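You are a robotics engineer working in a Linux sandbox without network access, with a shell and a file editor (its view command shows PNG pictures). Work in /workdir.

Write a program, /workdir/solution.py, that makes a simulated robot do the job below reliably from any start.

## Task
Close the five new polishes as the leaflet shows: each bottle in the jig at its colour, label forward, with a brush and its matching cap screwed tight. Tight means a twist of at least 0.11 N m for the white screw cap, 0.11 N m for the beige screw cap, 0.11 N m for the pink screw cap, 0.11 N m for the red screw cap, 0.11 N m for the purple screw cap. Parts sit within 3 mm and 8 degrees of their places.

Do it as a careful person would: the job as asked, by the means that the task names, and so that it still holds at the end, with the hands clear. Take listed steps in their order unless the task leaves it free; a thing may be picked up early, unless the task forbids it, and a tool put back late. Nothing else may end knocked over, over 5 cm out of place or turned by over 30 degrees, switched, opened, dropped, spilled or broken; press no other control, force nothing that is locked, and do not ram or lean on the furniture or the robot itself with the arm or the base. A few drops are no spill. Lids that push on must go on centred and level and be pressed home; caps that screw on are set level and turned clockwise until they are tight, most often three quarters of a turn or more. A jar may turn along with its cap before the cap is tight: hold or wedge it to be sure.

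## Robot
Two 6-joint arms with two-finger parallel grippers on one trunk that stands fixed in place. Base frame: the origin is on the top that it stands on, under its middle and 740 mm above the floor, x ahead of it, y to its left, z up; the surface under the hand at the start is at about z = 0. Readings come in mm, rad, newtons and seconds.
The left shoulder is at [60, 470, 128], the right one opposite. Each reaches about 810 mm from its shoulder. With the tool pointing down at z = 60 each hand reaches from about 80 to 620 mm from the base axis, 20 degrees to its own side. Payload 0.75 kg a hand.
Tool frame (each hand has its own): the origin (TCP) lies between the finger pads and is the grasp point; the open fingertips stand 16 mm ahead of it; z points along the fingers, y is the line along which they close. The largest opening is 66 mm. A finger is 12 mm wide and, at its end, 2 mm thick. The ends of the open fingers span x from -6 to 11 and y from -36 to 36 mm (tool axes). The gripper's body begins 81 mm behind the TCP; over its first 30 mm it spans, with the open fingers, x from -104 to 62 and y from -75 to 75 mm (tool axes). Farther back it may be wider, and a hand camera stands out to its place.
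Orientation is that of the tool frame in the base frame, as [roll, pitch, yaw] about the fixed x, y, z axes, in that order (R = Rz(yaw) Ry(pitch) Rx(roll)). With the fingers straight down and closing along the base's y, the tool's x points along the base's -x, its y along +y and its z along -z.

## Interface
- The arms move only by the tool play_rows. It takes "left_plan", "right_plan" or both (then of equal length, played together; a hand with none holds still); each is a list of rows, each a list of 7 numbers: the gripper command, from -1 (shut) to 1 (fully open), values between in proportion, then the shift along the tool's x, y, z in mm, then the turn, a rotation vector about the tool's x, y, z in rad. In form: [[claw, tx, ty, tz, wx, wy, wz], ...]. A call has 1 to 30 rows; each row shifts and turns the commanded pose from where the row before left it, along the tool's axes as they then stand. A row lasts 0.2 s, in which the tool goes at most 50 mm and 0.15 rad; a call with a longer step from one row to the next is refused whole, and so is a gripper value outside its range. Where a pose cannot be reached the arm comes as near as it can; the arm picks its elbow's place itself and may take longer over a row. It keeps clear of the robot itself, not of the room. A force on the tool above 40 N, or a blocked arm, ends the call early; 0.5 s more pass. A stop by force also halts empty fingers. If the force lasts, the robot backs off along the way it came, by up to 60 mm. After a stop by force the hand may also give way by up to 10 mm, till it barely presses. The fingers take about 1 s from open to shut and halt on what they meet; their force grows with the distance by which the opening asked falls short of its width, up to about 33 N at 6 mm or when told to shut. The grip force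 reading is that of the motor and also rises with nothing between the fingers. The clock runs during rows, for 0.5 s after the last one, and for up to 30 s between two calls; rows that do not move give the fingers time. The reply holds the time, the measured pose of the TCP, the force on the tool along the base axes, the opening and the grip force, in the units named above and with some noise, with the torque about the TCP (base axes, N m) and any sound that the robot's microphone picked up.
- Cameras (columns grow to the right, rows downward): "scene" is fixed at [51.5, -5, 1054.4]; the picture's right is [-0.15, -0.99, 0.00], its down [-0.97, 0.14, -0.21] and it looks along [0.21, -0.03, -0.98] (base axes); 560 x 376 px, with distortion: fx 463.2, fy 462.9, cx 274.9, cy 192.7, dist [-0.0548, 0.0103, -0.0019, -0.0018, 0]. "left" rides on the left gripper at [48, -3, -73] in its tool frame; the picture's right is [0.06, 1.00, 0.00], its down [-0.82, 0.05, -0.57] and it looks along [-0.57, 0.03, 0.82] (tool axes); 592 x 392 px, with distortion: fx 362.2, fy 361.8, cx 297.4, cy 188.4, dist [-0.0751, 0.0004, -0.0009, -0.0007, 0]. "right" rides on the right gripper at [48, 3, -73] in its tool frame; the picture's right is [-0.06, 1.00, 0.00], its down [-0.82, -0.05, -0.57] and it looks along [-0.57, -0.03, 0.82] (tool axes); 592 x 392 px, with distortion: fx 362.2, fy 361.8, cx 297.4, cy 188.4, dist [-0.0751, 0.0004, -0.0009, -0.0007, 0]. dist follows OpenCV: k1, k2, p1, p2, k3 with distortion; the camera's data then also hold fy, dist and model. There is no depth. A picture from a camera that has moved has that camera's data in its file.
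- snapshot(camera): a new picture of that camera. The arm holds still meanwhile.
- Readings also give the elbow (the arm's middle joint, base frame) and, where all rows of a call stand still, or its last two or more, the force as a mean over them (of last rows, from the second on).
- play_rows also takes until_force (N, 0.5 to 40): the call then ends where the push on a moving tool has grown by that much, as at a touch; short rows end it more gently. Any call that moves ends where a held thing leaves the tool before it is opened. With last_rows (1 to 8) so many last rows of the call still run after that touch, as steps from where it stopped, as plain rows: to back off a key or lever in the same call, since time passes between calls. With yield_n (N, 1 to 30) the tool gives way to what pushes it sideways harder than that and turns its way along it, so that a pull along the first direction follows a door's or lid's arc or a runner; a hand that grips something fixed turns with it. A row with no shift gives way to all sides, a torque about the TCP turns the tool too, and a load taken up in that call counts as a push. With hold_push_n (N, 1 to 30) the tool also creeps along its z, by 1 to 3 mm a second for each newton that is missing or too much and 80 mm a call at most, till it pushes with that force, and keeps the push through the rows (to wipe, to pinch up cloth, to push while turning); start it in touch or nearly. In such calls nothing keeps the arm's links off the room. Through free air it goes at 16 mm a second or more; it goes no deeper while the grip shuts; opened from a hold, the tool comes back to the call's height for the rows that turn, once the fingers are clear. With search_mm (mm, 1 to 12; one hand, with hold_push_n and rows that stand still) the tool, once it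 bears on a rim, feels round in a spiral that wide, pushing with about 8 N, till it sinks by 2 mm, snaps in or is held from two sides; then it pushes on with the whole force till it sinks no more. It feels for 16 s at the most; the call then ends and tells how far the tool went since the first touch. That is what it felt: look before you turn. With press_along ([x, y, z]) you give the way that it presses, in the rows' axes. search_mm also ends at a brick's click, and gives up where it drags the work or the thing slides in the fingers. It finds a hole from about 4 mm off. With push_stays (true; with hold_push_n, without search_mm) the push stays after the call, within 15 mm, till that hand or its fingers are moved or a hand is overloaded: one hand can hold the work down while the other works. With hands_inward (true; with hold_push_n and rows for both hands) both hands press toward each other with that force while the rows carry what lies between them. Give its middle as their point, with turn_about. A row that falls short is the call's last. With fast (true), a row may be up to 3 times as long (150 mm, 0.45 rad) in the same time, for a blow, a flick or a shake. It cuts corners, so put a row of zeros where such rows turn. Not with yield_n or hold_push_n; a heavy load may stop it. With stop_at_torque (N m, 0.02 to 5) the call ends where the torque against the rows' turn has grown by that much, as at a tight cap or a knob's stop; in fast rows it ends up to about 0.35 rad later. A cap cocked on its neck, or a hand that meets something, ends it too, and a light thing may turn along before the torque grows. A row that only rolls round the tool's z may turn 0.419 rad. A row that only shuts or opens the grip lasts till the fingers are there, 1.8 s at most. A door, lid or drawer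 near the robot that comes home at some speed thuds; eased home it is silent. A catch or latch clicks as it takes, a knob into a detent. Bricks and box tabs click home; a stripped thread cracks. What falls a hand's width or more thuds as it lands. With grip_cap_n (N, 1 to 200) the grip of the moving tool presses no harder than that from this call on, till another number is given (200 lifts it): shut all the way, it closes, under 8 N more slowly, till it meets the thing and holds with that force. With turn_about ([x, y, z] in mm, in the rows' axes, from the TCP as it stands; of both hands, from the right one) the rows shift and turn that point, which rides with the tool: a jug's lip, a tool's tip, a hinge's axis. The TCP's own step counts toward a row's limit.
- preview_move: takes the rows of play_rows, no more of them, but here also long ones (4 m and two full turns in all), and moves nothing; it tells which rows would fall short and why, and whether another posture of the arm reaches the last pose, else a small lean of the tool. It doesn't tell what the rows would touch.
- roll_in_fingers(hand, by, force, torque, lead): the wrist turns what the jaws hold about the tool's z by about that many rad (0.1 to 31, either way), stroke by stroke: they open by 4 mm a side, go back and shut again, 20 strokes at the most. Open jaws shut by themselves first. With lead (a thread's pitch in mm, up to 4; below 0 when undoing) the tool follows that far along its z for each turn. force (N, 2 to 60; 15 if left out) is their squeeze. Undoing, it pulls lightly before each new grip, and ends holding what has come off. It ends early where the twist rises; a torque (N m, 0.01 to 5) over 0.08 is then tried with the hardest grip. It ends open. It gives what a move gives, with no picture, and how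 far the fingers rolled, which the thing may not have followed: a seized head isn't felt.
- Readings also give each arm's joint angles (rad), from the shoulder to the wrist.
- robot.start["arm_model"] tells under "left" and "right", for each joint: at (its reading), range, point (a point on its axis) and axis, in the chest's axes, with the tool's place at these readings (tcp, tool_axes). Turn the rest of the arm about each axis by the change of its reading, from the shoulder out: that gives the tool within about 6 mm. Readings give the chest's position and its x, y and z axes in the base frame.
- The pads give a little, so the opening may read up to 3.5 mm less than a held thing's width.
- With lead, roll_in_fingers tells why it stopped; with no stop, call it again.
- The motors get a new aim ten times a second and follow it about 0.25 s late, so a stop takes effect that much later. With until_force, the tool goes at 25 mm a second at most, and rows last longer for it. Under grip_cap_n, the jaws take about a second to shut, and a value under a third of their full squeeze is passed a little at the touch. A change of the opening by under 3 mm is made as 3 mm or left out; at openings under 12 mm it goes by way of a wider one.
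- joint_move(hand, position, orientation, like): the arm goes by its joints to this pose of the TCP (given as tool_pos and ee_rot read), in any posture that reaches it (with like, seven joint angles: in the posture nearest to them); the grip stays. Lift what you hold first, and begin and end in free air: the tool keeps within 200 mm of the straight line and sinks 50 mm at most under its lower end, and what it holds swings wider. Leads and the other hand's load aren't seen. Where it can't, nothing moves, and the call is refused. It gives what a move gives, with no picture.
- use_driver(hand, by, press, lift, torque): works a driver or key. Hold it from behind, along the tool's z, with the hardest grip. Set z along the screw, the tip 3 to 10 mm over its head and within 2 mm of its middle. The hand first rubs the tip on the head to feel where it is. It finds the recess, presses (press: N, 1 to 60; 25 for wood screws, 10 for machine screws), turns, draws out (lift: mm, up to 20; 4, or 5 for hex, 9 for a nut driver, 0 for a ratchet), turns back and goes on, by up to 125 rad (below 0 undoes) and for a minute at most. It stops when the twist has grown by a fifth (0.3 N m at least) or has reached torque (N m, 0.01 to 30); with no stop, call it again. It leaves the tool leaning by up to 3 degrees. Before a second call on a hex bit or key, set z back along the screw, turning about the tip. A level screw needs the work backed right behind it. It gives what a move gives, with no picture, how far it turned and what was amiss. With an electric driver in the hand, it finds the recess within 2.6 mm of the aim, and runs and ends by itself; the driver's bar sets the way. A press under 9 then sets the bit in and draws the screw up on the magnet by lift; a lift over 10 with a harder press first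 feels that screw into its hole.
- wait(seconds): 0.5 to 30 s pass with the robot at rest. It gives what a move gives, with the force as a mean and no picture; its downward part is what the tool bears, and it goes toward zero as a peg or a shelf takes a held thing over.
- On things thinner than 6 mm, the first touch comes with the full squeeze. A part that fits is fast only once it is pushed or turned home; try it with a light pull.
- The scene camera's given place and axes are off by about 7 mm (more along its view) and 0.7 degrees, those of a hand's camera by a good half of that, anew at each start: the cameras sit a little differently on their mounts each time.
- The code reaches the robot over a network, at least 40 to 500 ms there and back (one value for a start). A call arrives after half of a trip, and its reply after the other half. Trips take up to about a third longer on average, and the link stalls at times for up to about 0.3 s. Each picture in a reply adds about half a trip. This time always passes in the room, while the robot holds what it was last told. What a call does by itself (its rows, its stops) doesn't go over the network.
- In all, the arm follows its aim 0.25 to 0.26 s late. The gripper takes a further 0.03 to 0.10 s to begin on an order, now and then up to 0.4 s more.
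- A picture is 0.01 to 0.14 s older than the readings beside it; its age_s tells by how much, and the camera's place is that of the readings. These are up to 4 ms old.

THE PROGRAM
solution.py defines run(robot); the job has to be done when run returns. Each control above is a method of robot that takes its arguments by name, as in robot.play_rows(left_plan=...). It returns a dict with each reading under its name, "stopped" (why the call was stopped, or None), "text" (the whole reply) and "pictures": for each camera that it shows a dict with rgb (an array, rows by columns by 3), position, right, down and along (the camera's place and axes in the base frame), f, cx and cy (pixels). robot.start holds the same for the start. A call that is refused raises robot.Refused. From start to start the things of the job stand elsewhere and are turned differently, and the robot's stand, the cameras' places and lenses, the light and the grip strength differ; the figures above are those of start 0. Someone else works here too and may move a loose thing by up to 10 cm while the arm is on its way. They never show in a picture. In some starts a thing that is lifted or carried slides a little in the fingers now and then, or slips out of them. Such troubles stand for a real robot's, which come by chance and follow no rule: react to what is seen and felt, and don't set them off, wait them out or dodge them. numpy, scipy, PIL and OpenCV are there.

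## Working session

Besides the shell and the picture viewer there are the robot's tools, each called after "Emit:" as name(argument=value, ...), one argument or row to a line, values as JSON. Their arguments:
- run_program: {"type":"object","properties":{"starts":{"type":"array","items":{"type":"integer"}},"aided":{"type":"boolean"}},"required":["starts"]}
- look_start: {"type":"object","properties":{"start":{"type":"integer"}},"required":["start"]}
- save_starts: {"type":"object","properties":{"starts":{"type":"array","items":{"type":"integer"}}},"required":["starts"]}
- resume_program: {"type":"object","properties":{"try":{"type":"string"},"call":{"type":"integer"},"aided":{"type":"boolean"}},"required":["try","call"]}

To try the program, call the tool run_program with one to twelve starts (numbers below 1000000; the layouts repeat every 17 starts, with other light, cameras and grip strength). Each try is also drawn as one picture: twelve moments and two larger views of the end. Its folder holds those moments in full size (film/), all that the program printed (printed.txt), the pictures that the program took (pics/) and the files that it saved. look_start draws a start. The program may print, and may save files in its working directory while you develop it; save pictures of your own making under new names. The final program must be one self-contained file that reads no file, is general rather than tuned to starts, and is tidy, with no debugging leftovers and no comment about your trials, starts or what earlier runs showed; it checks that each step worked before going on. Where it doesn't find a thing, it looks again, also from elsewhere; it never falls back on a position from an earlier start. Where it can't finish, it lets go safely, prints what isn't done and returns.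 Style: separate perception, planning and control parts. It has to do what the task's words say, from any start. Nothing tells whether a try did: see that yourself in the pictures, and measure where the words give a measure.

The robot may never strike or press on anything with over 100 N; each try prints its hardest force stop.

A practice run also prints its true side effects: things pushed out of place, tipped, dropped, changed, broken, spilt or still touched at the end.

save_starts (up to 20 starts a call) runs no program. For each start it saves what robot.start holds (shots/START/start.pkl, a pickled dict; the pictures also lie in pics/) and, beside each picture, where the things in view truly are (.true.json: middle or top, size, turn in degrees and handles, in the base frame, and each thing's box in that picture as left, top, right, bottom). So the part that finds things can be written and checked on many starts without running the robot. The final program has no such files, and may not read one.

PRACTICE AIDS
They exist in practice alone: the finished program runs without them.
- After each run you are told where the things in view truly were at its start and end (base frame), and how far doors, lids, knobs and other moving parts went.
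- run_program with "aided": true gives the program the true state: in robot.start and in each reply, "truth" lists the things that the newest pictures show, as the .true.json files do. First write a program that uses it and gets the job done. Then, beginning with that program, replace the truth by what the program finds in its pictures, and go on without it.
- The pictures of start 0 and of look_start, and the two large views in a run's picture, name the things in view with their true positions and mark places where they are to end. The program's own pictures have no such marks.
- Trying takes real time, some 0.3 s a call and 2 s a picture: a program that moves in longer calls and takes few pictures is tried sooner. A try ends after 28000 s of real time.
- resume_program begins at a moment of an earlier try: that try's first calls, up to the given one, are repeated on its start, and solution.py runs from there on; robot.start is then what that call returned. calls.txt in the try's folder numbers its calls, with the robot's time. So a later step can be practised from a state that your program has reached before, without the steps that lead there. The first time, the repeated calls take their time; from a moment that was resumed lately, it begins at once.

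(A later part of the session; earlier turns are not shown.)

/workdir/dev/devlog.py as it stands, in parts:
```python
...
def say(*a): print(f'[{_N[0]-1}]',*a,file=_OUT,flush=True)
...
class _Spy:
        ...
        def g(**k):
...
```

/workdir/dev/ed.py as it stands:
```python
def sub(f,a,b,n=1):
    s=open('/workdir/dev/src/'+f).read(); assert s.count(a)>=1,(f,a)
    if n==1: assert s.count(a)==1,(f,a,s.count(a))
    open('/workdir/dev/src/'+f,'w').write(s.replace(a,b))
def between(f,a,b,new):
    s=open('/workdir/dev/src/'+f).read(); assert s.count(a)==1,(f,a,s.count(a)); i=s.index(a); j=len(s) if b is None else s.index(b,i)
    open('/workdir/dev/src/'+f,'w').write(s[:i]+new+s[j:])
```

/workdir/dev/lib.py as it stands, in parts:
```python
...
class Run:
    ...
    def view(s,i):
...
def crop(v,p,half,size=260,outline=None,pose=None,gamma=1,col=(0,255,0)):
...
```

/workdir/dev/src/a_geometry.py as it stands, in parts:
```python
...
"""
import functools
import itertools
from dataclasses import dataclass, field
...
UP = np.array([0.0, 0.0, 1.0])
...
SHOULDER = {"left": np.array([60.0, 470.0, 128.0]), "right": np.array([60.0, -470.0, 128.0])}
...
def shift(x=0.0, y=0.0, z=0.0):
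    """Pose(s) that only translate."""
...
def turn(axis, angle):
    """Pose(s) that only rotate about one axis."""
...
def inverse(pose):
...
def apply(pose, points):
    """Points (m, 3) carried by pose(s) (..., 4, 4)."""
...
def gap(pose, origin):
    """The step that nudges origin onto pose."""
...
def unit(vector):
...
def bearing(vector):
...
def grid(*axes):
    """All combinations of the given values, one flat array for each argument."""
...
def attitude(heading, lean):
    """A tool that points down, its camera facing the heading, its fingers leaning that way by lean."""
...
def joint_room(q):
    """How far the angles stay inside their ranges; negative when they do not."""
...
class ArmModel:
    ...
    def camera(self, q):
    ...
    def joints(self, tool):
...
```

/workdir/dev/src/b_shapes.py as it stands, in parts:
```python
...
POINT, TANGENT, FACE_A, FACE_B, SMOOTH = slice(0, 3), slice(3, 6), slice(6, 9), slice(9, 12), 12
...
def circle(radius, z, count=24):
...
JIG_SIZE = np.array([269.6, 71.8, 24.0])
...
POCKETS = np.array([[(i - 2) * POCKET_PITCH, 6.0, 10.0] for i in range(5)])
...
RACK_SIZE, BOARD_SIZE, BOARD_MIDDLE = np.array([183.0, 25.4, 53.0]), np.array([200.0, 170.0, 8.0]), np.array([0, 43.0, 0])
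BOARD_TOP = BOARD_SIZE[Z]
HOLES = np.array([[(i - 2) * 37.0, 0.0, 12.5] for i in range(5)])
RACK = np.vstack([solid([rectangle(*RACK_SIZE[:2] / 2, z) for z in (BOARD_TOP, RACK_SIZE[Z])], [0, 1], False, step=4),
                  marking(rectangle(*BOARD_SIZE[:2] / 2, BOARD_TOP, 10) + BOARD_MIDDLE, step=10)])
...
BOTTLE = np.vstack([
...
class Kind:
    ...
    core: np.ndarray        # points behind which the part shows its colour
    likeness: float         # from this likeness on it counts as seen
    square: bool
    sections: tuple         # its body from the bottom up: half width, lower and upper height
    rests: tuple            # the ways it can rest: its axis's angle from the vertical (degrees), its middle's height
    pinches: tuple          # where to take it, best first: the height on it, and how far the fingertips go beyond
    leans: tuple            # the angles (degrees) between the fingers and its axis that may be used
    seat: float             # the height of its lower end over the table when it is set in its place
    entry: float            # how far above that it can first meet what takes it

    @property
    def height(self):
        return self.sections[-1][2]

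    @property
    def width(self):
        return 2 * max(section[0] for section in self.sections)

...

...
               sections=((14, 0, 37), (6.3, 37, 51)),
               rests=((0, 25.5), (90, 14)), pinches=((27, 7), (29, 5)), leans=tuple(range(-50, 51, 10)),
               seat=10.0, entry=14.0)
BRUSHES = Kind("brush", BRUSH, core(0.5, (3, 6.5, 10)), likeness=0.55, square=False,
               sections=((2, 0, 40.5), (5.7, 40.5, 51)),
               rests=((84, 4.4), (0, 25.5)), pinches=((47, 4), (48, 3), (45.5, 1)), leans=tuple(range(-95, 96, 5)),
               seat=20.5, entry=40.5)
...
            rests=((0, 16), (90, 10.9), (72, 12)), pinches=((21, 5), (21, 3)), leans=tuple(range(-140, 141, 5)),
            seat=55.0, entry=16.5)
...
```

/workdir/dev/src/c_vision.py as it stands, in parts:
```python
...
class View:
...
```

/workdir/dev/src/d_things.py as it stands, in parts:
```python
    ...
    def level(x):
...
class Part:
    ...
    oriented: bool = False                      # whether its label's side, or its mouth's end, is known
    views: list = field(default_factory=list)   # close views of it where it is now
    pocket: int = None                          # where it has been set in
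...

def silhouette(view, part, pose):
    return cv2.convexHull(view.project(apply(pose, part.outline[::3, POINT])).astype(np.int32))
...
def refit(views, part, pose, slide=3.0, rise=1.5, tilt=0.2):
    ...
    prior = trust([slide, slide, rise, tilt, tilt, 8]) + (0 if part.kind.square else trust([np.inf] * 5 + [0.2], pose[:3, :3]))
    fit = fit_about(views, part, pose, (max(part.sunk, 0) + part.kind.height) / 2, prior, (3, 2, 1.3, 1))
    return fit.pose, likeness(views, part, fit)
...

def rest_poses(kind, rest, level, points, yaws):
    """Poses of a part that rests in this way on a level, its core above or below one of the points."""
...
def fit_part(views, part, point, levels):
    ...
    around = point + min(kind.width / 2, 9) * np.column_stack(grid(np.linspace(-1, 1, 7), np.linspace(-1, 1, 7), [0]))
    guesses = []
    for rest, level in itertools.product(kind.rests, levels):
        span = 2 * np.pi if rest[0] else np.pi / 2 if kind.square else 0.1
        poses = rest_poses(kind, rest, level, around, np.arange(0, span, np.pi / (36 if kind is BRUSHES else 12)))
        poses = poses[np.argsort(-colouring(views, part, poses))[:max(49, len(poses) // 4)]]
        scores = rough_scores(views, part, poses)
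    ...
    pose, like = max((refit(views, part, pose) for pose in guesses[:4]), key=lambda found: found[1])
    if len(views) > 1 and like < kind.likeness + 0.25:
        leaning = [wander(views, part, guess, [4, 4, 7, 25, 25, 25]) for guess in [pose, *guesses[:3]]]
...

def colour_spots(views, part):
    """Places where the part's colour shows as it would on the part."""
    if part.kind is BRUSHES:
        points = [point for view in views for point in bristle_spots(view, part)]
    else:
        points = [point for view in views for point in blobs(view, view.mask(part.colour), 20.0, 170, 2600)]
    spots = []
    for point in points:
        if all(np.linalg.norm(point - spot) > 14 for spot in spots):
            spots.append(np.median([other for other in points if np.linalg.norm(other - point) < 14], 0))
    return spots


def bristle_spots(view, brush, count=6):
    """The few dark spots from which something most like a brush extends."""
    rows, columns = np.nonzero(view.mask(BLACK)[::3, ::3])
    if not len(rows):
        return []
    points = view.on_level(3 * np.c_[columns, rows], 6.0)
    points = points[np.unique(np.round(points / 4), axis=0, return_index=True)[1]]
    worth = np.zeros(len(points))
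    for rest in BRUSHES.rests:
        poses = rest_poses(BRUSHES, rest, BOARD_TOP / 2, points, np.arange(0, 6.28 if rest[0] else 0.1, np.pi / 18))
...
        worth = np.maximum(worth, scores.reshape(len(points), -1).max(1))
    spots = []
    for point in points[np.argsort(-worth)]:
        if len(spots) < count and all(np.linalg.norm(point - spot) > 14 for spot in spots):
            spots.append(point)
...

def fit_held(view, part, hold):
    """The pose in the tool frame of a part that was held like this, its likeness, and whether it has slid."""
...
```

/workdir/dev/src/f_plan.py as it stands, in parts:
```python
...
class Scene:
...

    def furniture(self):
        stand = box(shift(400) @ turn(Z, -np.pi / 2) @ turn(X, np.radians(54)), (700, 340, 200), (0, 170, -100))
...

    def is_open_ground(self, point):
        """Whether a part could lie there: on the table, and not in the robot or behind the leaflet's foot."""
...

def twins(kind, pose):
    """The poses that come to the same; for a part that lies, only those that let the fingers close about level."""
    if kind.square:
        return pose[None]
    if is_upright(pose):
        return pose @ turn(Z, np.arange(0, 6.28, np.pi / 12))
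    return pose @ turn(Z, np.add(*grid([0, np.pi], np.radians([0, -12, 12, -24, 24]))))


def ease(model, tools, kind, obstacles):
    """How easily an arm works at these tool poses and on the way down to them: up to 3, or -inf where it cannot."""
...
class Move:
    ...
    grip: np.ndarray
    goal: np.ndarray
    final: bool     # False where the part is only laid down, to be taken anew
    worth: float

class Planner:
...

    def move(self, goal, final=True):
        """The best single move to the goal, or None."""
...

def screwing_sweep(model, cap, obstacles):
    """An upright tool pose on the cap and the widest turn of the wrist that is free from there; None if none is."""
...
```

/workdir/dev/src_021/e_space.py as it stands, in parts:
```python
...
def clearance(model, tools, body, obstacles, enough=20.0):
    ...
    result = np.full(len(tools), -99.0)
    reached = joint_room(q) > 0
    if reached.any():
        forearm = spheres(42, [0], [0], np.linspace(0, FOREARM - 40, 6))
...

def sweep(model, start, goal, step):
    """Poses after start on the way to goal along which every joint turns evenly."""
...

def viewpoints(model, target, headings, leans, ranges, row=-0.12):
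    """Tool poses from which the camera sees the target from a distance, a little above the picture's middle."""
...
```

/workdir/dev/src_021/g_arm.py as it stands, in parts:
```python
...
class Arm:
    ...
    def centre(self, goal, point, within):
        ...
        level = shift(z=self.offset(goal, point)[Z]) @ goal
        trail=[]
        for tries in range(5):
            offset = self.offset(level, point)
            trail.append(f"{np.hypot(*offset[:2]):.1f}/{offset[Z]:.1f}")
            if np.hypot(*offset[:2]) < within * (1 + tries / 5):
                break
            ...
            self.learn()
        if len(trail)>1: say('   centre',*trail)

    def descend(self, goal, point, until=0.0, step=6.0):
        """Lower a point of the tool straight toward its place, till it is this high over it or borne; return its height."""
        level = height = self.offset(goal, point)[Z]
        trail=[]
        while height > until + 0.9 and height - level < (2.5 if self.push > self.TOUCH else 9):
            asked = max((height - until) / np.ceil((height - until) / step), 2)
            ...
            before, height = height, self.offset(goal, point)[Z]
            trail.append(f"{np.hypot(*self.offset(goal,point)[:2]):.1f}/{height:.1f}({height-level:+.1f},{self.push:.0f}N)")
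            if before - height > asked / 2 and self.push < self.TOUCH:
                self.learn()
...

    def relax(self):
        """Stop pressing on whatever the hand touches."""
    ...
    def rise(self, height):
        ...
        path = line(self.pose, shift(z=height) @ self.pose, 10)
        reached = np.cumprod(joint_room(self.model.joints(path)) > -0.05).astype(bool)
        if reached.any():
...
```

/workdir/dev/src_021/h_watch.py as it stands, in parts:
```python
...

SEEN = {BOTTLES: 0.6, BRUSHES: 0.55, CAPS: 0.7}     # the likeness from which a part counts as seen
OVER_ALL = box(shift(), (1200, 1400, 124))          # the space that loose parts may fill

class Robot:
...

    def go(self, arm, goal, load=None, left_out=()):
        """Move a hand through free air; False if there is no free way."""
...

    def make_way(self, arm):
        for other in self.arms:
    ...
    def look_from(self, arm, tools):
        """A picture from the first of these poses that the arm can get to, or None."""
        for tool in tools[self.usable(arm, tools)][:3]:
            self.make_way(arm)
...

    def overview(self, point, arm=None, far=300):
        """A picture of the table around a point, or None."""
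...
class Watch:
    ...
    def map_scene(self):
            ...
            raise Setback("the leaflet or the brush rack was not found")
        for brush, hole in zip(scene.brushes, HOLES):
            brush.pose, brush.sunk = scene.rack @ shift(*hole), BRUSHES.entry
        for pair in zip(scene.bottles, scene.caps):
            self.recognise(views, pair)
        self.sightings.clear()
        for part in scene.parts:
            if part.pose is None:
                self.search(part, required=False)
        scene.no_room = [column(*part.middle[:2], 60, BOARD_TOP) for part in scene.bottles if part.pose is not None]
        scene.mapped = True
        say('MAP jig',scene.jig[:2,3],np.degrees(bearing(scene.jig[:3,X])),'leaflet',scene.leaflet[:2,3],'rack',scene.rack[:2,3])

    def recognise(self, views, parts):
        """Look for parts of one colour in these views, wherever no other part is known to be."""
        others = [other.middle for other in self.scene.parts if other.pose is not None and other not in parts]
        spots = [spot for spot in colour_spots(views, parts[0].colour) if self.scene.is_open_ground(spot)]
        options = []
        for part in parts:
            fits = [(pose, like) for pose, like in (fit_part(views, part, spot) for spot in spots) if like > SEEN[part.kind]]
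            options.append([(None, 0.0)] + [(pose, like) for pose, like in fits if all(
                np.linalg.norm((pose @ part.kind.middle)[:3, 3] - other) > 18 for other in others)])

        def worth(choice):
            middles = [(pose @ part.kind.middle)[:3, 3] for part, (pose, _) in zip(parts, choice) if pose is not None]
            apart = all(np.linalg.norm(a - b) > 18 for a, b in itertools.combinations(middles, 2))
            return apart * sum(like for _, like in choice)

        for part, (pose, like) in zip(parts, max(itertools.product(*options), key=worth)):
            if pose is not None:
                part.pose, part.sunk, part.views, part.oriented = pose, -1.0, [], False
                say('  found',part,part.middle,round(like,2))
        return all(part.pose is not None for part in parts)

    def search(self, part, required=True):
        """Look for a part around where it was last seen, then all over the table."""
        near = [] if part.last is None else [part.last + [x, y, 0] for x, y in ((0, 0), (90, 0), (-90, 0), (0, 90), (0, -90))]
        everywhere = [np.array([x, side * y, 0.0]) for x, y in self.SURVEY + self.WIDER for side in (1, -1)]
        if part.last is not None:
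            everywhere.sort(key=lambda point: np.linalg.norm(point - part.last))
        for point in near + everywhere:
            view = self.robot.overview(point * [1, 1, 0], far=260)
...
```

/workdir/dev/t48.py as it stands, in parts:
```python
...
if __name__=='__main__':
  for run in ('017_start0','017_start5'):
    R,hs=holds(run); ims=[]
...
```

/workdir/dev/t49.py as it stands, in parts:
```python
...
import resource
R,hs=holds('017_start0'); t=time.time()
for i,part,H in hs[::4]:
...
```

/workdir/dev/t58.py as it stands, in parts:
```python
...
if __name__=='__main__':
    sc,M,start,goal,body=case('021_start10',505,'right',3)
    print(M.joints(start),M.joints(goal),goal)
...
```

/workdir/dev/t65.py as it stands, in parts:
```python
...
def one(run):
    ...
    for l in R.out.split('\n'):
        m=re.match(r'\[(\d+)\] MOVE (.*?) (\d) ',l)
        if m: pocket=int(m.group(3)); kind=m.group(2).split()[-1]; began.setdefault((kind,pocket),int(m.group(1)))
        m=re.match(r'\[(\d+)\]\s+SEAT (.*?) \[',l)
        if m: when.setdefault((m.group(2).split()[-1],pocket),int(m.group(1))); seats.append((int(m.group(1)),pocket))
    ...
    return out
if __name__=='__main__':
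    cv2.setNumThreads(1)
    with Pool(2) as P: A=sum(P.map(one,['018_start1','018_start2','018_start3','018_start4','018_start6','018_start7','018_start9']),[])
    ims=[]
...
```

View /workdir/dev/a.png

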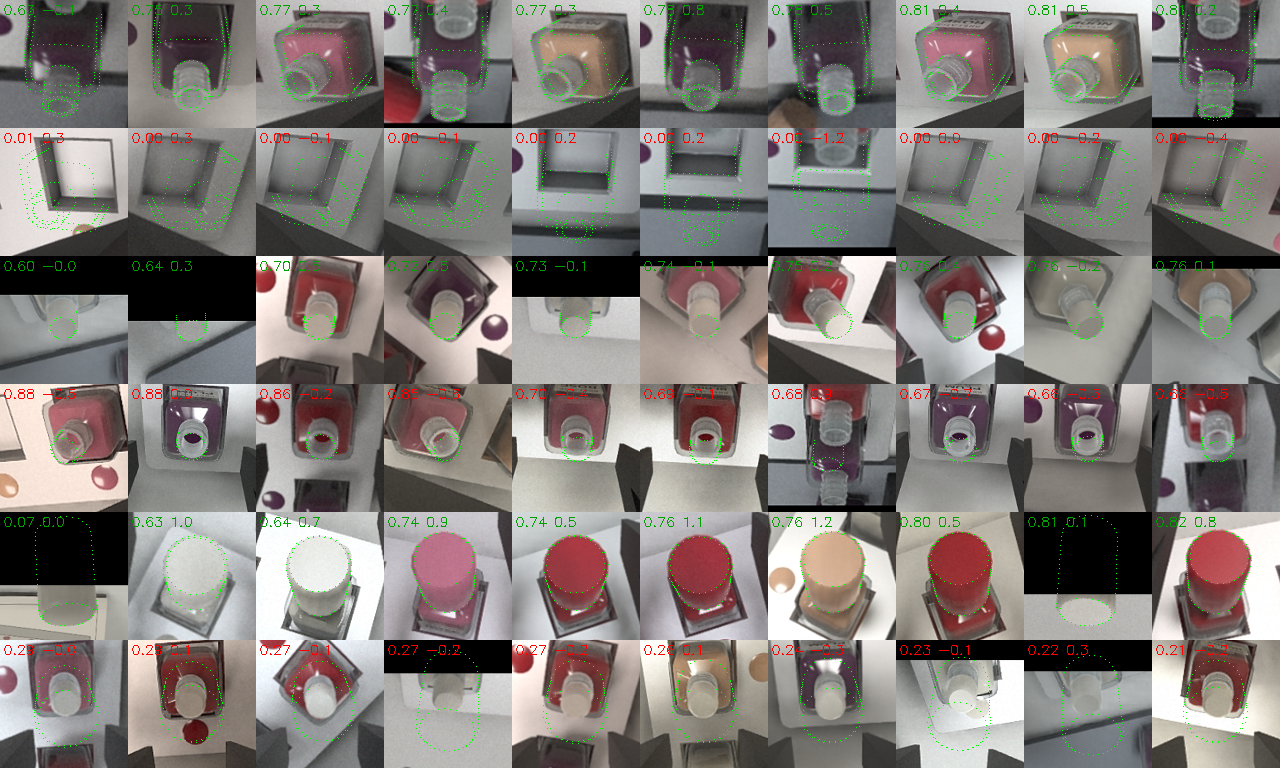

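```bash
cd /workdir/dev; cat > t66.py <<'E'
from lib import *
import re
from multiprocessing import Pool
TOP=np.vstack([circle(r,51,n) for r,n in ((1,4),(2.3,8),(3.6,12))])
def one(run):
    R=Run(run); when={}; began={}; pocket=None; out=[]; seats=[]
    for l in R.out.split('\n'):
        m=re.match(r'\[(\d+)\] MOVE (.*?) (\d) ',l)
        if m: pocket=int(m.group(3)); kind=m.group(2).split()[-1]; began.setdefault((kind,pocket),int(m.group(1)))
        m=re.match(r'\[(\d+)\]\s+SEAT (.*?) \[',l)
        if m: when.setdefault((m.group(2).split()[-1],pocket),int(m.group(1))); seats.append((int(m.group(1)),pocket))
    for i,pk in seats:
        v=R.view(i)
        for p in range(5):
            for kind,before,after in ((BRUSHES,'bottle','cap'),):
                if before and when.get((before,p),1e9)>i: continue
                if after and began.get((after,p),1e9)<i: continue
                present=when.get((kind.name,p),1e9)<=i
                part=Part(kind,BLACK if kind is BRUSHES else p,sunk=-1 if kind is CAPS else kind.entry,pocket=p)
                part.pose=R.jig@shift(*POCKETS[p,:2],kind.seat)
                if v.shows(apply(part.pose,part.outline[:,POINT])).mean()<0.95: continue
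                pose,like=refit([v],part,part.pose,slide=1.5,rise=1.0)
                lab=v.sample(v.lab,v.project(apply(pose,TOP)))*v.LAB_UNIT
                var=np.linalg.norm(lab.std(0)); pale=v.has_colour(apply(pose,TOP),PALE).mean()
                im=crop(v,apply(part.pose,[0,0,45])[0],20,128,part.outline,pose); cv2.putText(im,f"{like:.2f} {var:.1f} {pale:.1f}",(3,14),0,0.45,(0,160,0) if present else (0,0,255),1)
                out.append((present,like,var,pale,im))
    return out
if __name__=='__main__':
    cv2.setNumThreads(1)
    with Pool(2) as P: A=sum(P.map(one,['018_start1','018_start2','018_start3','018_start4','018_start6','018_start7','018_start9','017_start0','017_start5','021_start1','021_start3','021_start8','021_start12']),[])
    ims=[]
    for pr in (True,False):
        B=[a for a in A if a[0]==pr]
        for j in (1,2,3): print(pr,len(B),np.percentile([a[j] for a in B],[0,5,25,50,75,95,100]))
        B=sorted(B,key=lambda a:a[2]*(-1 if pr else 1)); ims+=[a[4] for a in B[:20]]
    cv2.imwrite('a.png',np.vstack([np.hstack(ims[j:j+10]) for j in range(0,len(ims),10)]))
E
OMP_NUM_THREADS=1 python t66.py
```

```text
True 107 [0.21 0.41 0.79 0.84 0.87 0.95 0.98]
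True 107 [0.28 0.43 0.74 1.23 1.75 2.59 8.4 ]
True 107 [0.   0.26 1.   1.   1.   1.   1.  ]
False 117 [0.22 0.29 0.4  0.5  0.59 0.86 0.88]
False 117 [ 0.8   1.3   3.19  6.12  9.46 15.24 23.42]
False 117 [0.   0.   0.79 0.96 1.   1.   1.  ]
```

View /workdir/dev/a.png

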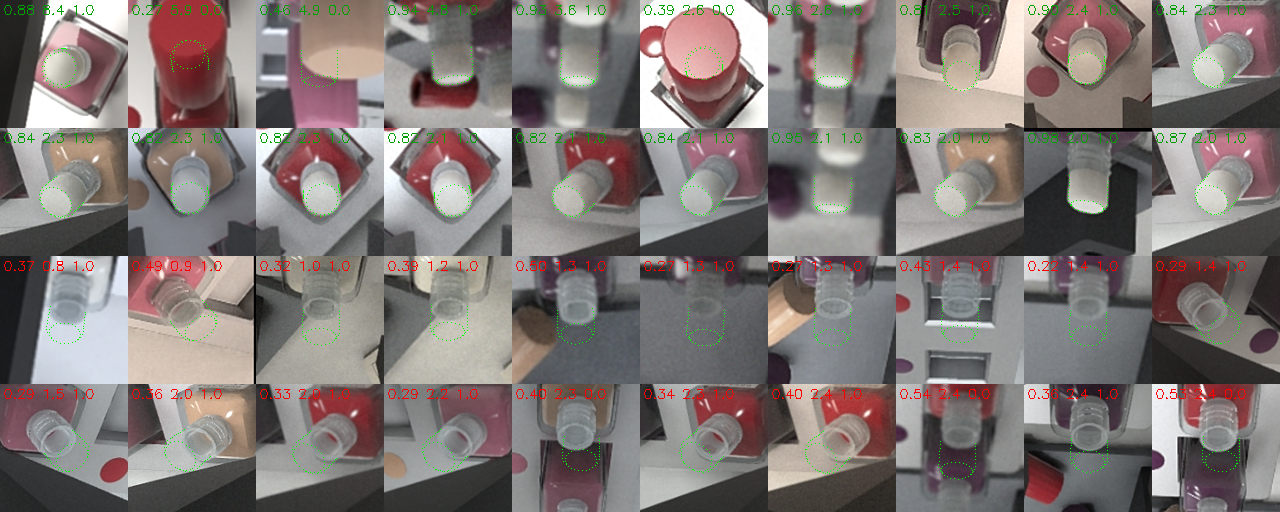

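```bash
cd /workdir/dev; python - <<'E'
from ed import *
# ---- shapes
s=open('src/b_shapes.py').read()
s=s.replace('likeness=0.55','likeness=0.7').replace('''    likeness: float         # from this likeness on it counts as seen
''','''    likeness: float         # from this likeness on it is surely seen
''').replace('''    rests: tuple            # the ways it can rest: its axis's angle from the vertical (degrees), its middle's height
''','''    rests: tuple            # the ways it can rest: its axis's angle from the vertical (degrees), its middle's height
    steady: int             # in how many of these, counted from the first, it can be put down without toppling
''').replace('rests=((0, 25.5), (90, 14)), ','rests=((0, 25.5), (90, 14)), steady=1, ').replace('rests=((84, 4.4), (0, 25.5)), ','rests=((84, 4.4), (0, 25.5)), steady=1, ').replace('rests=((0, 16), (90, 10.9), (72, 12)), ','rests=((0, 16), (90, 10.9), (72, 12)), steady=2, ')
open('src/b_shapes.py','w').write(s)
between('b_shapes.py','BOTTLES = Kind(','STEM =','''BOTTLES = Kind("bottle", BOTTLE, core(9, (8, 19, 30)), likeness=0.6, square=True, sections=((14, 0, 37), (6.3, 37, 51)),
               rests=((0, 25.5), (90, 14)), steady=1, pinches=((27, 7), (29, 5)), leans=tuple(range(-50, 51, 10)),
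               seat=10.0, entry=14.0, sunk=14.0)
BRUSHES = Kind("brush", BRUSH, core(0.5, (3, 6.5, 10)), likeness=0.7, square=False, sections=((2, 0, 40.5), (5.7, 40.5, 51)),
               rests=((84, 4.4), (0, 25.5)), steady=1, pinches=((47, 4), (48, 3), (45.5, 1)), leans=tuple(range(-95, 96, 5)),
               seat=20.5, entry=40.5, sunk=40.5)
CAPS = Kind("cap", CAP, core(7, (5, 16, 27)), likeness=0.7, square=False, sections=((10.9, 0, 32),),
            rests=((0, 16), (90, 10.9), (72, 12)), steady=2, pinches=((21, 5), (21, 3)), leans=tuple(range(-140, 141, 5)),
            seat=55.0, entry=16.5, sunk=-1.0)
''')
sub('b_shapes.py','''    entry: float            # how far above that it can first meet what takes it
''','''    entry: float            # how far above that it can first meet what takes it
    sunk: float             # up to which height it is hidden there
''')
sub('b_shapes.py','''    @property
    def height(self):''','''    @property
    def plausible(self):
        """The likeness that does where there is other reason to expect the part."""
        return self.likeness - 0.15

    @property
    def height(self):''')
# ---- things
between('d_things.py','    views: list = field','def silhouette','''    views: list = field(default_factory=list)   # views of it where it is now
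    looks: int = 0                              # how many of these were taken from close by
    pocket: int = None                          # where it has been set in
    turned: float = 0.0                         # how far it has been screwed on
    tight: bool = False

    def __str__(self):
        return "brush" if self.kind is BRUSHES else f"{COLOURS[self.colour]} {self.kind.name}"

    @property
    def nested(self):
        return self.sunk > 0 or self.pocket is not None

    @property
    def middle(self):
        """The middle of as much of it as shows."""
        return apply(self.pose, [0, 0, self.mid_height])[0]

    @property
    def mid_height(self):
        return (max(self.sunk, 0) + self.kind.height) / 2

    @property
    def core(self):
        return apply(self.pose, self.kind.core.mean(0))[0]

    @property
    def outline(self):
        return self.kind.outline[self.kind.outline[:, Z] > self.sunk]


''')
sub('d_things.py','fit_about(views, part, pose, (max(part.sunk, 0) + part.kind.height) / 2, prior','fit_about(views, part, pose, part.mid_height, prior')
between('d_things.py','def rest_poses(','    guesses = []\n    for rest, level','''def rest_poses(kind, rest, level, eye, points, yaws):
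    """Poses of a part that rests in this way on a level, its core on the ray from the eye through one of the points."""
    (tilt, height), (index, yaw) = rest, grid(range(len(points)), yaws)
    poses = shift(z=level + height) @ turn(Z, yaw) @ turn(Y, np.radians(tilt)) @ inverse(kind.middle)
    cores, rays = apply(poses, kind.core.mean(0))[:, 0], points[index] - eye
    return shift(*(eye + rays * (cores[:, Z:] - eye[Z]) / rays[:, Z:] - cores).T) @ poses


def fit_part(views, part, point, levels):
    """The best pose for a part whose core shows near the point in the first view, and its likeness.

    It is taken to rest on one of the levels unless two views or more show it leaning on something.
    """
    kind = part.kind
    around = point + min(kind.width / 2, 9) * np.column_stack(grid(np.linspace(-1, 1, 7), np.linspace(-1, 1, 7), [0]))
''')
sub('d_things.py','''        poses = rest_poses(kind, rest, level, around, np.arange(0, span, np.pi / (36 if kind is BRUSHES else 12)))
''','''        yaws = np.arange(0, span, np.pi / (36 if kind is BRUSHES else 12))
        poses = rest_poses(kind, rest, level, views[0].eye, around, yaws)
''')
sub('d_things.py','like < kind.likeness + 0.25','like < kind.likeness + 0.2')
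between('d_things.py','def colour_spots(','def fit_held','''def colour_spots(views, part):
    """Places where the part's colour shows as it would on the part."""
    points = np.vstack([bristle_spots(view, part) if part.kind is BRUSHES
                        else blobs(view, view.mask(part.colour), 20.0, 170, 2600) for view in views])
    spots = []
    for point in points:
        if all(np.linalg.norm(point - spot) > 14 for spot in spots):
            near = points[np.linalg.norm(points - point, axis=1) < 14]
            spots.append(point if part.kind is BRUSHES else np.median(near, 0))
    return spots


def bristle_spots(view, brush):
    """The dark spots from which something like a brush extends, the most likely first."""
    rows, columns = np.nonzero(view.mask(BLACK)[::3, ::3])
    if not len(rows):
        return np.zeros((0, 3))
    points = view.on_level(3 * np.c_[columns, rows], 6.0)
    points = points[np.unique(np.round(points / 4), axis=0, return_index=True)[1]]
    worth = np.zeros(len(points))
    for rest in BRUSHES.rests:
        poses = rest_poses(BRUSHES, rest, BOARD_TOP / 2, view.eye, points, np.arange(0, 6.28 if rest[0] else 0.1, np.pi / 18))
        scores = edge_scores([view], brush.outline[::9], poses, 5, unseen=0.5) * colouring([view], brush, poses)
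        worth = np.maximum(worth, scores.reshape(len(points), -1).max(1))
    return points[np.argsort(-worth)[:np.count_nonzero(worth > 0.03)]]


''')
# ---- space
sub('e_space.py','reached = joint_room(q) > 0\n','reached = joint_room(q) > -0.03\n')
between('e_space.py','def sweep(','def viewpoints','''def sweep(model, a, b, step):
    """Tool poses on the way from the joint angles a to b, along which every joint turns evenly."""
    fine = model.tool(np.linspace(a, b, 21))
    change = gap(fine[1:], fine[:-1])
    pace = np.maximum(np.linalg.norm(change[:, :3], axis=1) / step, np.linalg.norm(change[:, 3:], axis=1) / 0.12)
    return model.tool(np.linspace(a, b, int(np.ceil(20 * pace.max() + 1e-6)) + 1)[1:])


def route(model, start, goal, body, obstacles, step=35.0):
    """A free way between two tool poses, as low and direct as it can be; None if there is none.

    Where needed the hand rises, draws in toward its shoulder, and swings aside, away from the robot's mast.
    """
    def lifted(pose, height, inward):
        back = inward * unit((SHOULDER[model.hand] - pose[:3, 3]) * [1, 1, 0])
        return shift(*back[:2], max(0.0, height - pose[Z, 3])) @ pose

    def way(first, second, aside, pace):
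        a, b = model.joints(first), model.joints(second)
        swing = aside * np.sign(SHOULDER[model.hand][Y]) * np.eye(6)[0]
        corners = [a, a + swing, b + swing, b] if aside else [a, b]
        legs = [sweep(model, before, after, pace) for before, after in zip(corners, corners[1:])]
        up, down = ([] if np.allclose(*ends) else [line(*ends, pace)] for ends in ((start, first), (second, goal)))
        return np.concatenate(up + legs + down)

    needed = np.clip(clearance(model, np.array([start, goal]), body, obstacles).min() - 1, -20, 10)
    for aside, inward, height in itertools.product((0, 0.35, 0.7), (0, 50, 120), (0, 110, 140, 170, 210, 260)):
        ends = np.array([lifted(start, height, inward), lifted(goal, height, inward)])
        if joint_room(model.joints(ends)).min() > -0.03:
            if clearance(model, way(*ends, aside, 10.0), body, obstacles).min() > needed:
                return way(*ends, aside, step)
    return None


''')
# ---- plan
sub('f_plan.py','''    def furniture(self):''','''    def lacking(self, pocket):
        """The kind of part that is next to be put in or tightened at a pocket; None once its polish is closed."""
        filled = [part.kind for part in self.parts if part.pocket == pocket and (part.tight or part.kind is not CAPS)]
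        return next((kind for kind in (BOTTLES, BRUSHES, CAPS) if kind not in filled), None)

    def nests(self, part):
        """A missing part as it would be in each free hole or place that it may have fallen into."""
        kind = part.kind
        pockets = [i for i in range(5) if self.lacking(i) is kind and (kind is not CAPS or i == part.colour)]
        places = [(self.seat(kind, i), None if kind is BOTTLES else i) for i in pockets]
        if kind is BRUSHES:
            places += [(self.rack @ shift(*hole), None) for hole in HOLES]
        taken = [other.pose[:3, 3] for other in self.parts if other.kind is kind and other.pose is not None]
        return [Part(kind, part.colour, pose, sunk=kind.sunk, pocket=pocket) for pose, pocket in places
                if all(np.linalg.norm(pose[:3, 3] - other) > 15 for other in taken)]

    def levels(self, kind, point):
        """The heights of what a part may rest on near a point."""
        tops = [(self.jig, JIG_SIZE)] + [(self.rack, RACK_SIZE)] * (kind is BRUSHES)
        return [0.0, BOARD_TOP] + [size[Z] for pose, size in tops if distance(point * [1, 1, 0], box(pose, size)) < 25]

    def furniture(self):''')
sub('f_plan.py','''    def is_open_ground(self, point):''','''    def has_room(self, part, *rivals):
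        """Whether a part could be where it is thought to be without standing in something else."""
        axis = apply(part.pose, np.linspace(2, part.kind.height - 2, 8)[:, None] * UP)
        room = min(distance(axis, obstacle).min() for obstacle in self.furniture() + self.bodies(part, *rivals))
        return part.nested or room > part.kind.width / 2 - 12

    def is_open_ground(self, point):''')
between('f_plan.py','def twins(','def ease','''def twins(kind, pose):
    """The poses that come to the same; for a part that lies, only those that let the fingers close about level."""
    if kind.square:
        return pose[None]
    if is_upright(pose):
        return pose @ turn(Z, np.arange(0, 6.28, np.pi / 12))
    return pose @ turn(Z, bearing(pose[Z]) + np.add(*grid([0, np.pi], np.radians([0, -12, 12, -24, 24]))))


''')
sub('f_plan.py','''    goal: np.ndarray
    final: bool     # False where the part is only laid down, to be taken anew
''','''    goal: np.ndarray
    pocket: int     # None where the part is only laid down, to be taken anew
''')
between('f_plan.py','    def move(self, goal','def screwing_sweep','''    def move(self, goal, pocket):
        """The best single move to the goal, or None."""
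        moves = []
        for model, taking in self.taking.items():
            worth = self.worth(taking, self.rate(model, goal, np.isfinite(taking.max(0))))
            best = np.argmax(worth)
            if np.isfinite(worth[best]):
                twin = twins(self.part.kind, self.part.pose)[np.argmax(taking[:, best])]
                grip = inverse(self.part.pose) @ twin @ self.grips[best]
                moves.append(Move(model, self.part, grip, goal, pocket, worth[best]))
        return max(moves, key=lambda move: move.worth, default=None)

    def detour(self, goal):
        """The best move to a place on the table from which another leads to the goal, or None."""
        setting = {model: self.rate(model, goal) for model in self.models}
        best, most = None, -np.inf
        for rest in table_rests(self.scene, self.part, self.part.kind.steady):
            onward = max(self.worth(self.rate(model, rest, np.isfinite(there.max(0))), there).max()
                         for model, there in setting.items())
            move = self.move(rest, None) if onward > most else None
            if move and min(move.worth, onward) > most:
                best, most = move, min(move.worth, onward)
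        return best


def plan(models, scene, parts, pocket):
    """The best next move that brings one of these parts toward a pocket, or None.

    A part of which it is not known which way round it is goes to open ground, where that can be seen.
    """
    goal = scene.seat(parts[0].kind, pocket)
    planners = [Planner(models, scene, part) for part in parts]
    moves = [planner.move(goal, pocket) for planner in planners if planner.part.oriented]
    if not any(move and move.worth > 1.85 for move in moves):
        moves += [planner.detour(goal) for planner in planners[:2]]
    return max(filter(None, moves), key=lambda move: move.worth - 0.5 * (move.pocket is None), default=None)


def table_rests(scene, part, ways):
    """Poses in which a part may be put down on the bare table, in the first few of the ways in which it can rest."""
    for spot, (tilt, height) in itertools.product(scene.free_spots(part), part.kind.rests[:ways]):
        for yaw in np.arange(0, 6.28, np.pi / 6) if tilt or part.kind.square else [0.0]:
            yield shift(*spot[:2], height) @ turn(Z, yaw) @ turn(Y, np.radians(tilt)) @ inverse(part.kind.middle)


''')
# ---- arm
s=open('src/g_arm.py').read()
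s=s.replace("trail=[]\n","trail=[] #D\n").replace('''{offset[Z]:.1f}")\n''','''{offset[Z]:.1f}") #D\n''').replace("say('   centre',*trail)\n","say('   centre',*trail) #D\n").replace('''{self.push:.0f}N)")\n''','''{self.push:.0f}N)") #D\n''')
open('src/g_arm.py','w').write(s)
sub('g_arm.py','''    def descend(self, goal, point, until=0.0, step=6.0):
        """Lower a point of the tool straight toward its place, till it is this high over it or borne; return its height."""
''','''    def descend(self, goal, point, until=0.0, step=6.0, give=9.0):
        """Lower a point of the tool straight toward its place till it is this high over it; return its height.

        It ends early where the hand is borne: where it presses, or lags behind its aim by more than give.
        """
''')
sub('g_arm.py','self.TOUCH else 9):','self.TOUCH else give):')
sub('g_arm.py','''    def relax(self):''','''    def feel(self):
        """Press down lightly and feel round in a small spiral till what is held sinks in."""
        self.play([], rest=2, hold_push_n=3, search_mm=3, press_along=(-UP @ self.read_pose()[:3, :3]).tolist())
        self.aim = self.q

    def relax(self):''')
sub('g_arm.py','joint_room(self.model.joints(path)) > -0.05','joint_room(self.model.joints(path)) > -0.01')
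E
python - <<'E'
import sys; sys.path.insert(0,'/workdir/dev')
from ed import *
between('h_watch.py','SEEN = {','OVER_ALL','')
sub('h_watch.py','''OVER_ALL = box(shift(), (1200, 1400, 124))          # the space''','''OVER_ALL = box(shift(), (1200, 1400, 124))      # the space''')
between('h_watch.py','    def go(self, arm','    def make_way','''    def go(self, arm, goal, load=np.zeros((0, 4))):
        """Move a hand through free air, with the spheres of what it holds."""
        body = np.vstack([hand_spheres(max(arm.opening, arm.width)), load])
        path = route(arm.model, arm.pose, goal, body, self.scene.obstacles())
        if path is None:
            say('   no route',arm.hand,arm.pose[:3,3],goal[:3,3])
            raise Setback(f"the {arm.hand} arm finds no free way")
        self.waiting.discard(arm)
        arm.follow(path, rest=3)

    def go_to_any(self, arm, tools):
        """Move a hand to the first of these poses that it gets to; False if there is none."""
        for tool in tools:
            with contextlib.suppress(Setback):
                self.go(arm, tool)
                return True
        return False

    def park(self, arm):
        if arm not in self.waiting:
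            places = shift([250, 250, 300, 200], 0.93 * SHOULDER[arm.hand][Y], [220, 260, 240, 200]) @ attitude(0, 0)
            if not self.go_to_any(arm, places):
                raise Setback(f"the {arm.hand} arm does not get to its side")
            self.waiting.add(arm)

''')
between('h_watch.py','''        for tool in tools[self.usable''','    def overview','''        tools = tools[self.usable(arm, tools)][:3]
        if len(tools):
            self.make_way(arm)
            if self.go_to_any(arm, tools):
                arm.jaws(66)
                return arm.snap()
        return None

''')
between('h_watch.py','        for brush, hole in zip(scene.brushes','\0' if 0 else None,'''        for brush, hole in zip(scene.brushes, HOLES):
            brush.pose, brush.sunk = scene.rack @ shift(*hole), BRUSHES.sunk
        for pair in zip(scene.bottles, scene.caps):
            self.recognise(views, pair)
        self.sightings.clear()
        for part in scene.parts:
            if part.pose is None:
                self.search(part)
        scene.no_room = [column(*part.middle[:2], 60, BOARD_TOP) for part in scene.bottles if part.pose is not None]
        scene.mapped = True
        say('MAP jig',scene.jig[:2,3],np.degrees(bearing(scene.jig[:3,X])),'leaflet',scene.leaflet[:2,3],'rack',scene.rack[:2,3])

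    def guesses(self, views, part):
        """Where these views may show a loose part: each guess is a part of its own, and comes with its likeness."""
        found = []
        for spot in list(filter(self.scene.is_open_ground, colour_spots(views, part)))[:10]:
            guess = Part(part.kind, part.colour, views=best_views(views, spot, 4))
            if guess.views:
                guess.pose, like = fit_part(guess.views, guess, spot, self.scene.levels(part.kind, spot))
                if self.scene.has_room(guess, part):
                    found.append((guess, like))
        return found

    def adopt(self, part, guess):
        part.pose, part.sunk, part.pocket, part.views, part.looks = guess.pose, guess.sunk, guess.pocket, guess.views, guess.looks
        part.last = None
        self.orient(part)

    def recognise(self, views, parts):
        """Find parts of one colour where these views show them beyond doubt."""
        def worth(choice):
            middles = [guess.middle for guess, _ in choice if guess]
            apart = all(np.linalg.norm(a - b) > 18 for a, b in itertools.combinations(middles, 2))
            return apart * sum(like for _, like in choice)

        options = [[(None, 0.0)] + [(guess, like) for guess, like in self.guesses(views, part) if like > part.kind.likeness]
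                   for part in parts]
        for part, (guess, like) in zip(parts, max(itertools.product(*options), key=worth)):
            if guess:
                self.adopt(part, guess)
                say('  found',part,part.middle,round(like,2))

    def confirm(self, part, guess):
        """Look at a guess from close by and from two sides; if it holds, it is what is known of the part."""
        while guess.looks < 2:
            view = self.close_view(guess)
            if view is None:
                return False
            guess.views, guess.looks = guess.views + [view], guess.looks + 1
        if guess.nested:
            guess.pose, like = refit(guess.views, guess, guess.pose, slide=2.0, rise=1.0)
        else:
            guess.pose, like = fit_part(guess.views, guess, guess.core, self.scene.levels(part.kind, guess.core))
        say('  CONFIRM',part,guess.middle,np.degrees(np.arccos(0.9999*guess.pose[Z,Z])).round(),guess.nested,round(like,2))
        if like < part.kind.likeness - 0.07 or not self.scene.has_room(guess, part):
            return False
        self.adopt(part, guess)
        return True

    def search(self, part):
        """Look for a missing part around where it was last seen, then all over the table."""
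        near, tried, doubtful = [], [], []
        everywhere = [np.array([x, side * y, 0.0]) for x, y in self.SURVEY + self.WIDER for side in (1, -1)]
        if part.last is not None:
            near = [part.last * [1, 1, 0] + [x, y, 0] for x, y in ((0, 0), (-90, 0), (0, 90), (90, 0), (0, -90))]
            everywhere.sort(key=lambda point: np.linalg.norm(point - part.last))
        part.last = None

        def holds(guesses):
            for guess, _ in sorted(guesses, key=lambda found: -found[1]):
                if all(np.linalg.norm(guess.middle - middle) > 8 for middle in tried):
                    tried.append(guess.middle)
                    if self.confirm(part, guess):
                        return True
            return False

        for points in (near, everywhere):
            for view in filter(None, (self.robot.overview(point, far=260) for point in points)):
                self.observe(view)
                guesses = self.guesses([view], part)
                for nest in self.scene.nests(part):
                    if view.shows(apply(nest.pose, nest.outline[:, POINT])).mean() > 0.8:
                        nest.views = [view]
                        guesses.append((nest, refit([view], nest, nest.pose, slide=2.0, rise=1.0)[1]))
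                say('  search',part,view.eye,[(g.middle.round(),round(l,2)) for g,l in guesses if l>0.3])
                if holds([found for found in guesses if found[1] > part.kind.plausible]):
                    return
                doubtful += [found for found in guesses if 0.2 < found[1] <= part.kind.plausible]
            doubtful.sort(key=lambda found: -found[1])
            if holds(doubtful[:3]):
                return
            del doubtful[:3]

    def find_missing(self):
        """Look for the parts that have gone missing since the last time."""
        for part in self.scene.parts:
            if part.pose is None and part.last is not None:
                self.search(part)

    def lose(self, part):
        say('  LOST',part,part.middle)
        part.last, part.pose, part.pocket, part.sunk = part.middle, None, None, -1.0
        part.views, part.looks, part.oriented, part.tight = [], 0, False, False

    def blinds(self, part):
        """What may hide a part from a camera."""
        return self.scene.furniture() + self.scene.bodies(part)

    def orient(self, part):
        """Tell from a part's views which way round it is."""
        part.oriented = part.kind is BRUSHES or part.pocket is not None
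        if not part.oriented:
            evidence = face_evidence(part, part.views, self.blinds(part))
            part.pose = telling_faces(part)[np.argmax(evidence)][0]
            part.oriented = np.diff(np.sort(evidence)[-2:])[0] > 1.35
            say('  evidence',part,evidence,part.oriented)

    def follow_up(self, part, view):
        """Add a view to what is known of a loose part. False if the part is not where it was thought to be."""
        views = best_views(part.views, part.middle, 3) + [view]
        for afresh in [False] * (part.looks >= 2 or part.nested) + [True] * (not part.nested):
            if afresh:
                pose, _ = fit_part(views, part, part.core, self.scene.levels(part.kind, part.core))
            else:
                pose, _ = refit(views, part, part.pose, tilt=0.2 if is_upright(part.pose) else 1.0)
            alone, like = refit([view], part, pose, slide=1.5)
            at=shift(z=part.mid_height) #D
            say('  follow',part,part.looks,afresh,gap(pose@at,part.pose@at)[:3],gap(alone@at,pose@at)*[1,1,1,57,57,57],round(like,2))
            if like > part.kind.plausible and np.linalg.norm(np.diff(apply(np.array([alone, pose]), part.mid_height * UP), axis=0)) < 2.5:
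                part.pose, part.views = pose, part.views + [view]
                if afresh or not part.oriented:
                    self.orient(part)
                return True
        return False

    def follow_rack(self, view):
        """Keep up with the rack, which shifts a little as brushes are drawn from it."""
        scene = self.scene
        fit = fit_outline([view], RACK, scene.rack, on_table(3, 1.5), (7, 4, 2, 1.3))
        say('  rack',gap(fit.pose,scene.rack)*[1,1,1,57,57,57],round(fit.quality,2),round(fit.shown,2))
        if fit.quality > 0.5 and fit.shown > 0.3 and np.abs(apply(fit.pose, HOLES) - apply(scene.rack, HOLES)).max() > 1.5:
            for brush in scene.brushes:
                if brush.nested and brush.pocket is None:
                    brush.pose, brush.views = fit.pose @ inverse(scene.rack) @ brush.pose, []
            scene.rack = fit.pose

    def observe(self, view, target=None):
        """Follow the target and the loose parts around it in a new view. False if one of them has been moved."""
        in_place = True
        for part in self.scene.parts:
            if part.pose is None or part.pocket is not None or part.kind is BRUSHES and part is not target:
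                continue
            top = apply(part.pose, [0, 0, 0.6 * part.kind.height])
            plain = (view.shows(apply(part.pose, part.outline[:, POINT])).mean() > 0.9 and view.scale(part.middle) > 1.1
                     and unhidden(view.eye, top + circle(9, 0, 6), self.blinds(part)))
            if part is target or plain:
                if self.follow_up(part, view):
                    part.looks += view.scale(part.middle) > 1.5 or part is target
                elif part is target or cover(view, part, part.pose)[1] < 0.2:
                    in_place = False
                    self.lose(part)
        return in_place

    def close_view(self, part):
        """A picture of a part from where it tells most that is not yet known, or None."""
        blinds, faces, middle = self.blinds(part), [], part.middle
        if not part.oriented and part.kind is not BRUSHES:
            evidence = face_evidence(part, part.views, blinds)
            faces = [face for (_, face), known in zip(telling_faces(part), evidence) if known > -1.4]
        earlier = [unit(view.eye - middle) for view in part.views[len(part.views) - part.looks:]]
        for arm in self.robot.nearest_first(middle):
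            tools = viewpoints(arm.model, middle, np.arange(0, 6.28, np.pi / 8), np.radians([-25, -10, 5, 20, 30]), [165, 190, 220])
            tools = tools[self.robot.usable(arm, tools)]
            eyes = (tools @ arm.model.lens)[:, :3, 3]
            worth = [sum(legibility(part, eye, face, blinds) for face in faces)
                     + min([1.0] + [np.linalg.norm(unit(eye - middle) - way) / 0.7 for way in earlier])
                     + 2.0 * unhidden(eye, middle + circle(7, 0, 4), blinds) - np.linalg.norm(eye - middle) / 150 for eye in eyes]
            effort = np.abs(arm.model.joints(tools) - arm.q).max(1)
            view = self.robot.look_from(arm, tools[np.argsort(0.06 * effort - np.array(worth))])
            if view:
                return view
        return None

    def study(self, part):
        """Look at a loose part until its pose is sure and, if that can be seen, which way round it is."""
        for _ in range(6):
            self.find_missing()
            if part.pose is None:
                self.search(part)
            if part.pose is None:
                raise Setback(f"the {part} was not found")
            if part.pocket is not None or part.oriented and part.looks >= 2:
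                return
            view = self.close_view(part)
            if view is None:
                break
            if part.kind is BRUSHES and part.nested:
                self.follow_rack(view)
            self.observe(view, part)
        if part.looks < 2:
            raise Setback(f"the {part} could not be made out")

    def verify(self, part, view):
        """Make sure that a part sits where it was put, by this view or, failing that, by others."""
        part.views, part.looks = [], 0
        while view and part.looks < 3:
            pose, like = refit([view], part, part.pose, slide=1.5, rise=1.0)
            away = np.linalg.norm(apply(pose, part.mid_height * UP)[0] - part.middle)
            say('  SEAT',part,apply(pose, part.mid_height * UP)[0] - part.middle,round(like,2))
            if like > part.kind.plausible and away < 3.5:
                return
            part.views, part.looks = part.views + [view], part.looks + 1
            view = self.close_view(part)
        self.lose(part)
        raise Setback(f"the {part} is not where it was put")
''')
sub('a_geometry.py','import functools\n','import contextlib\nimport functools\n')
E
```

```text
(no output)
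```

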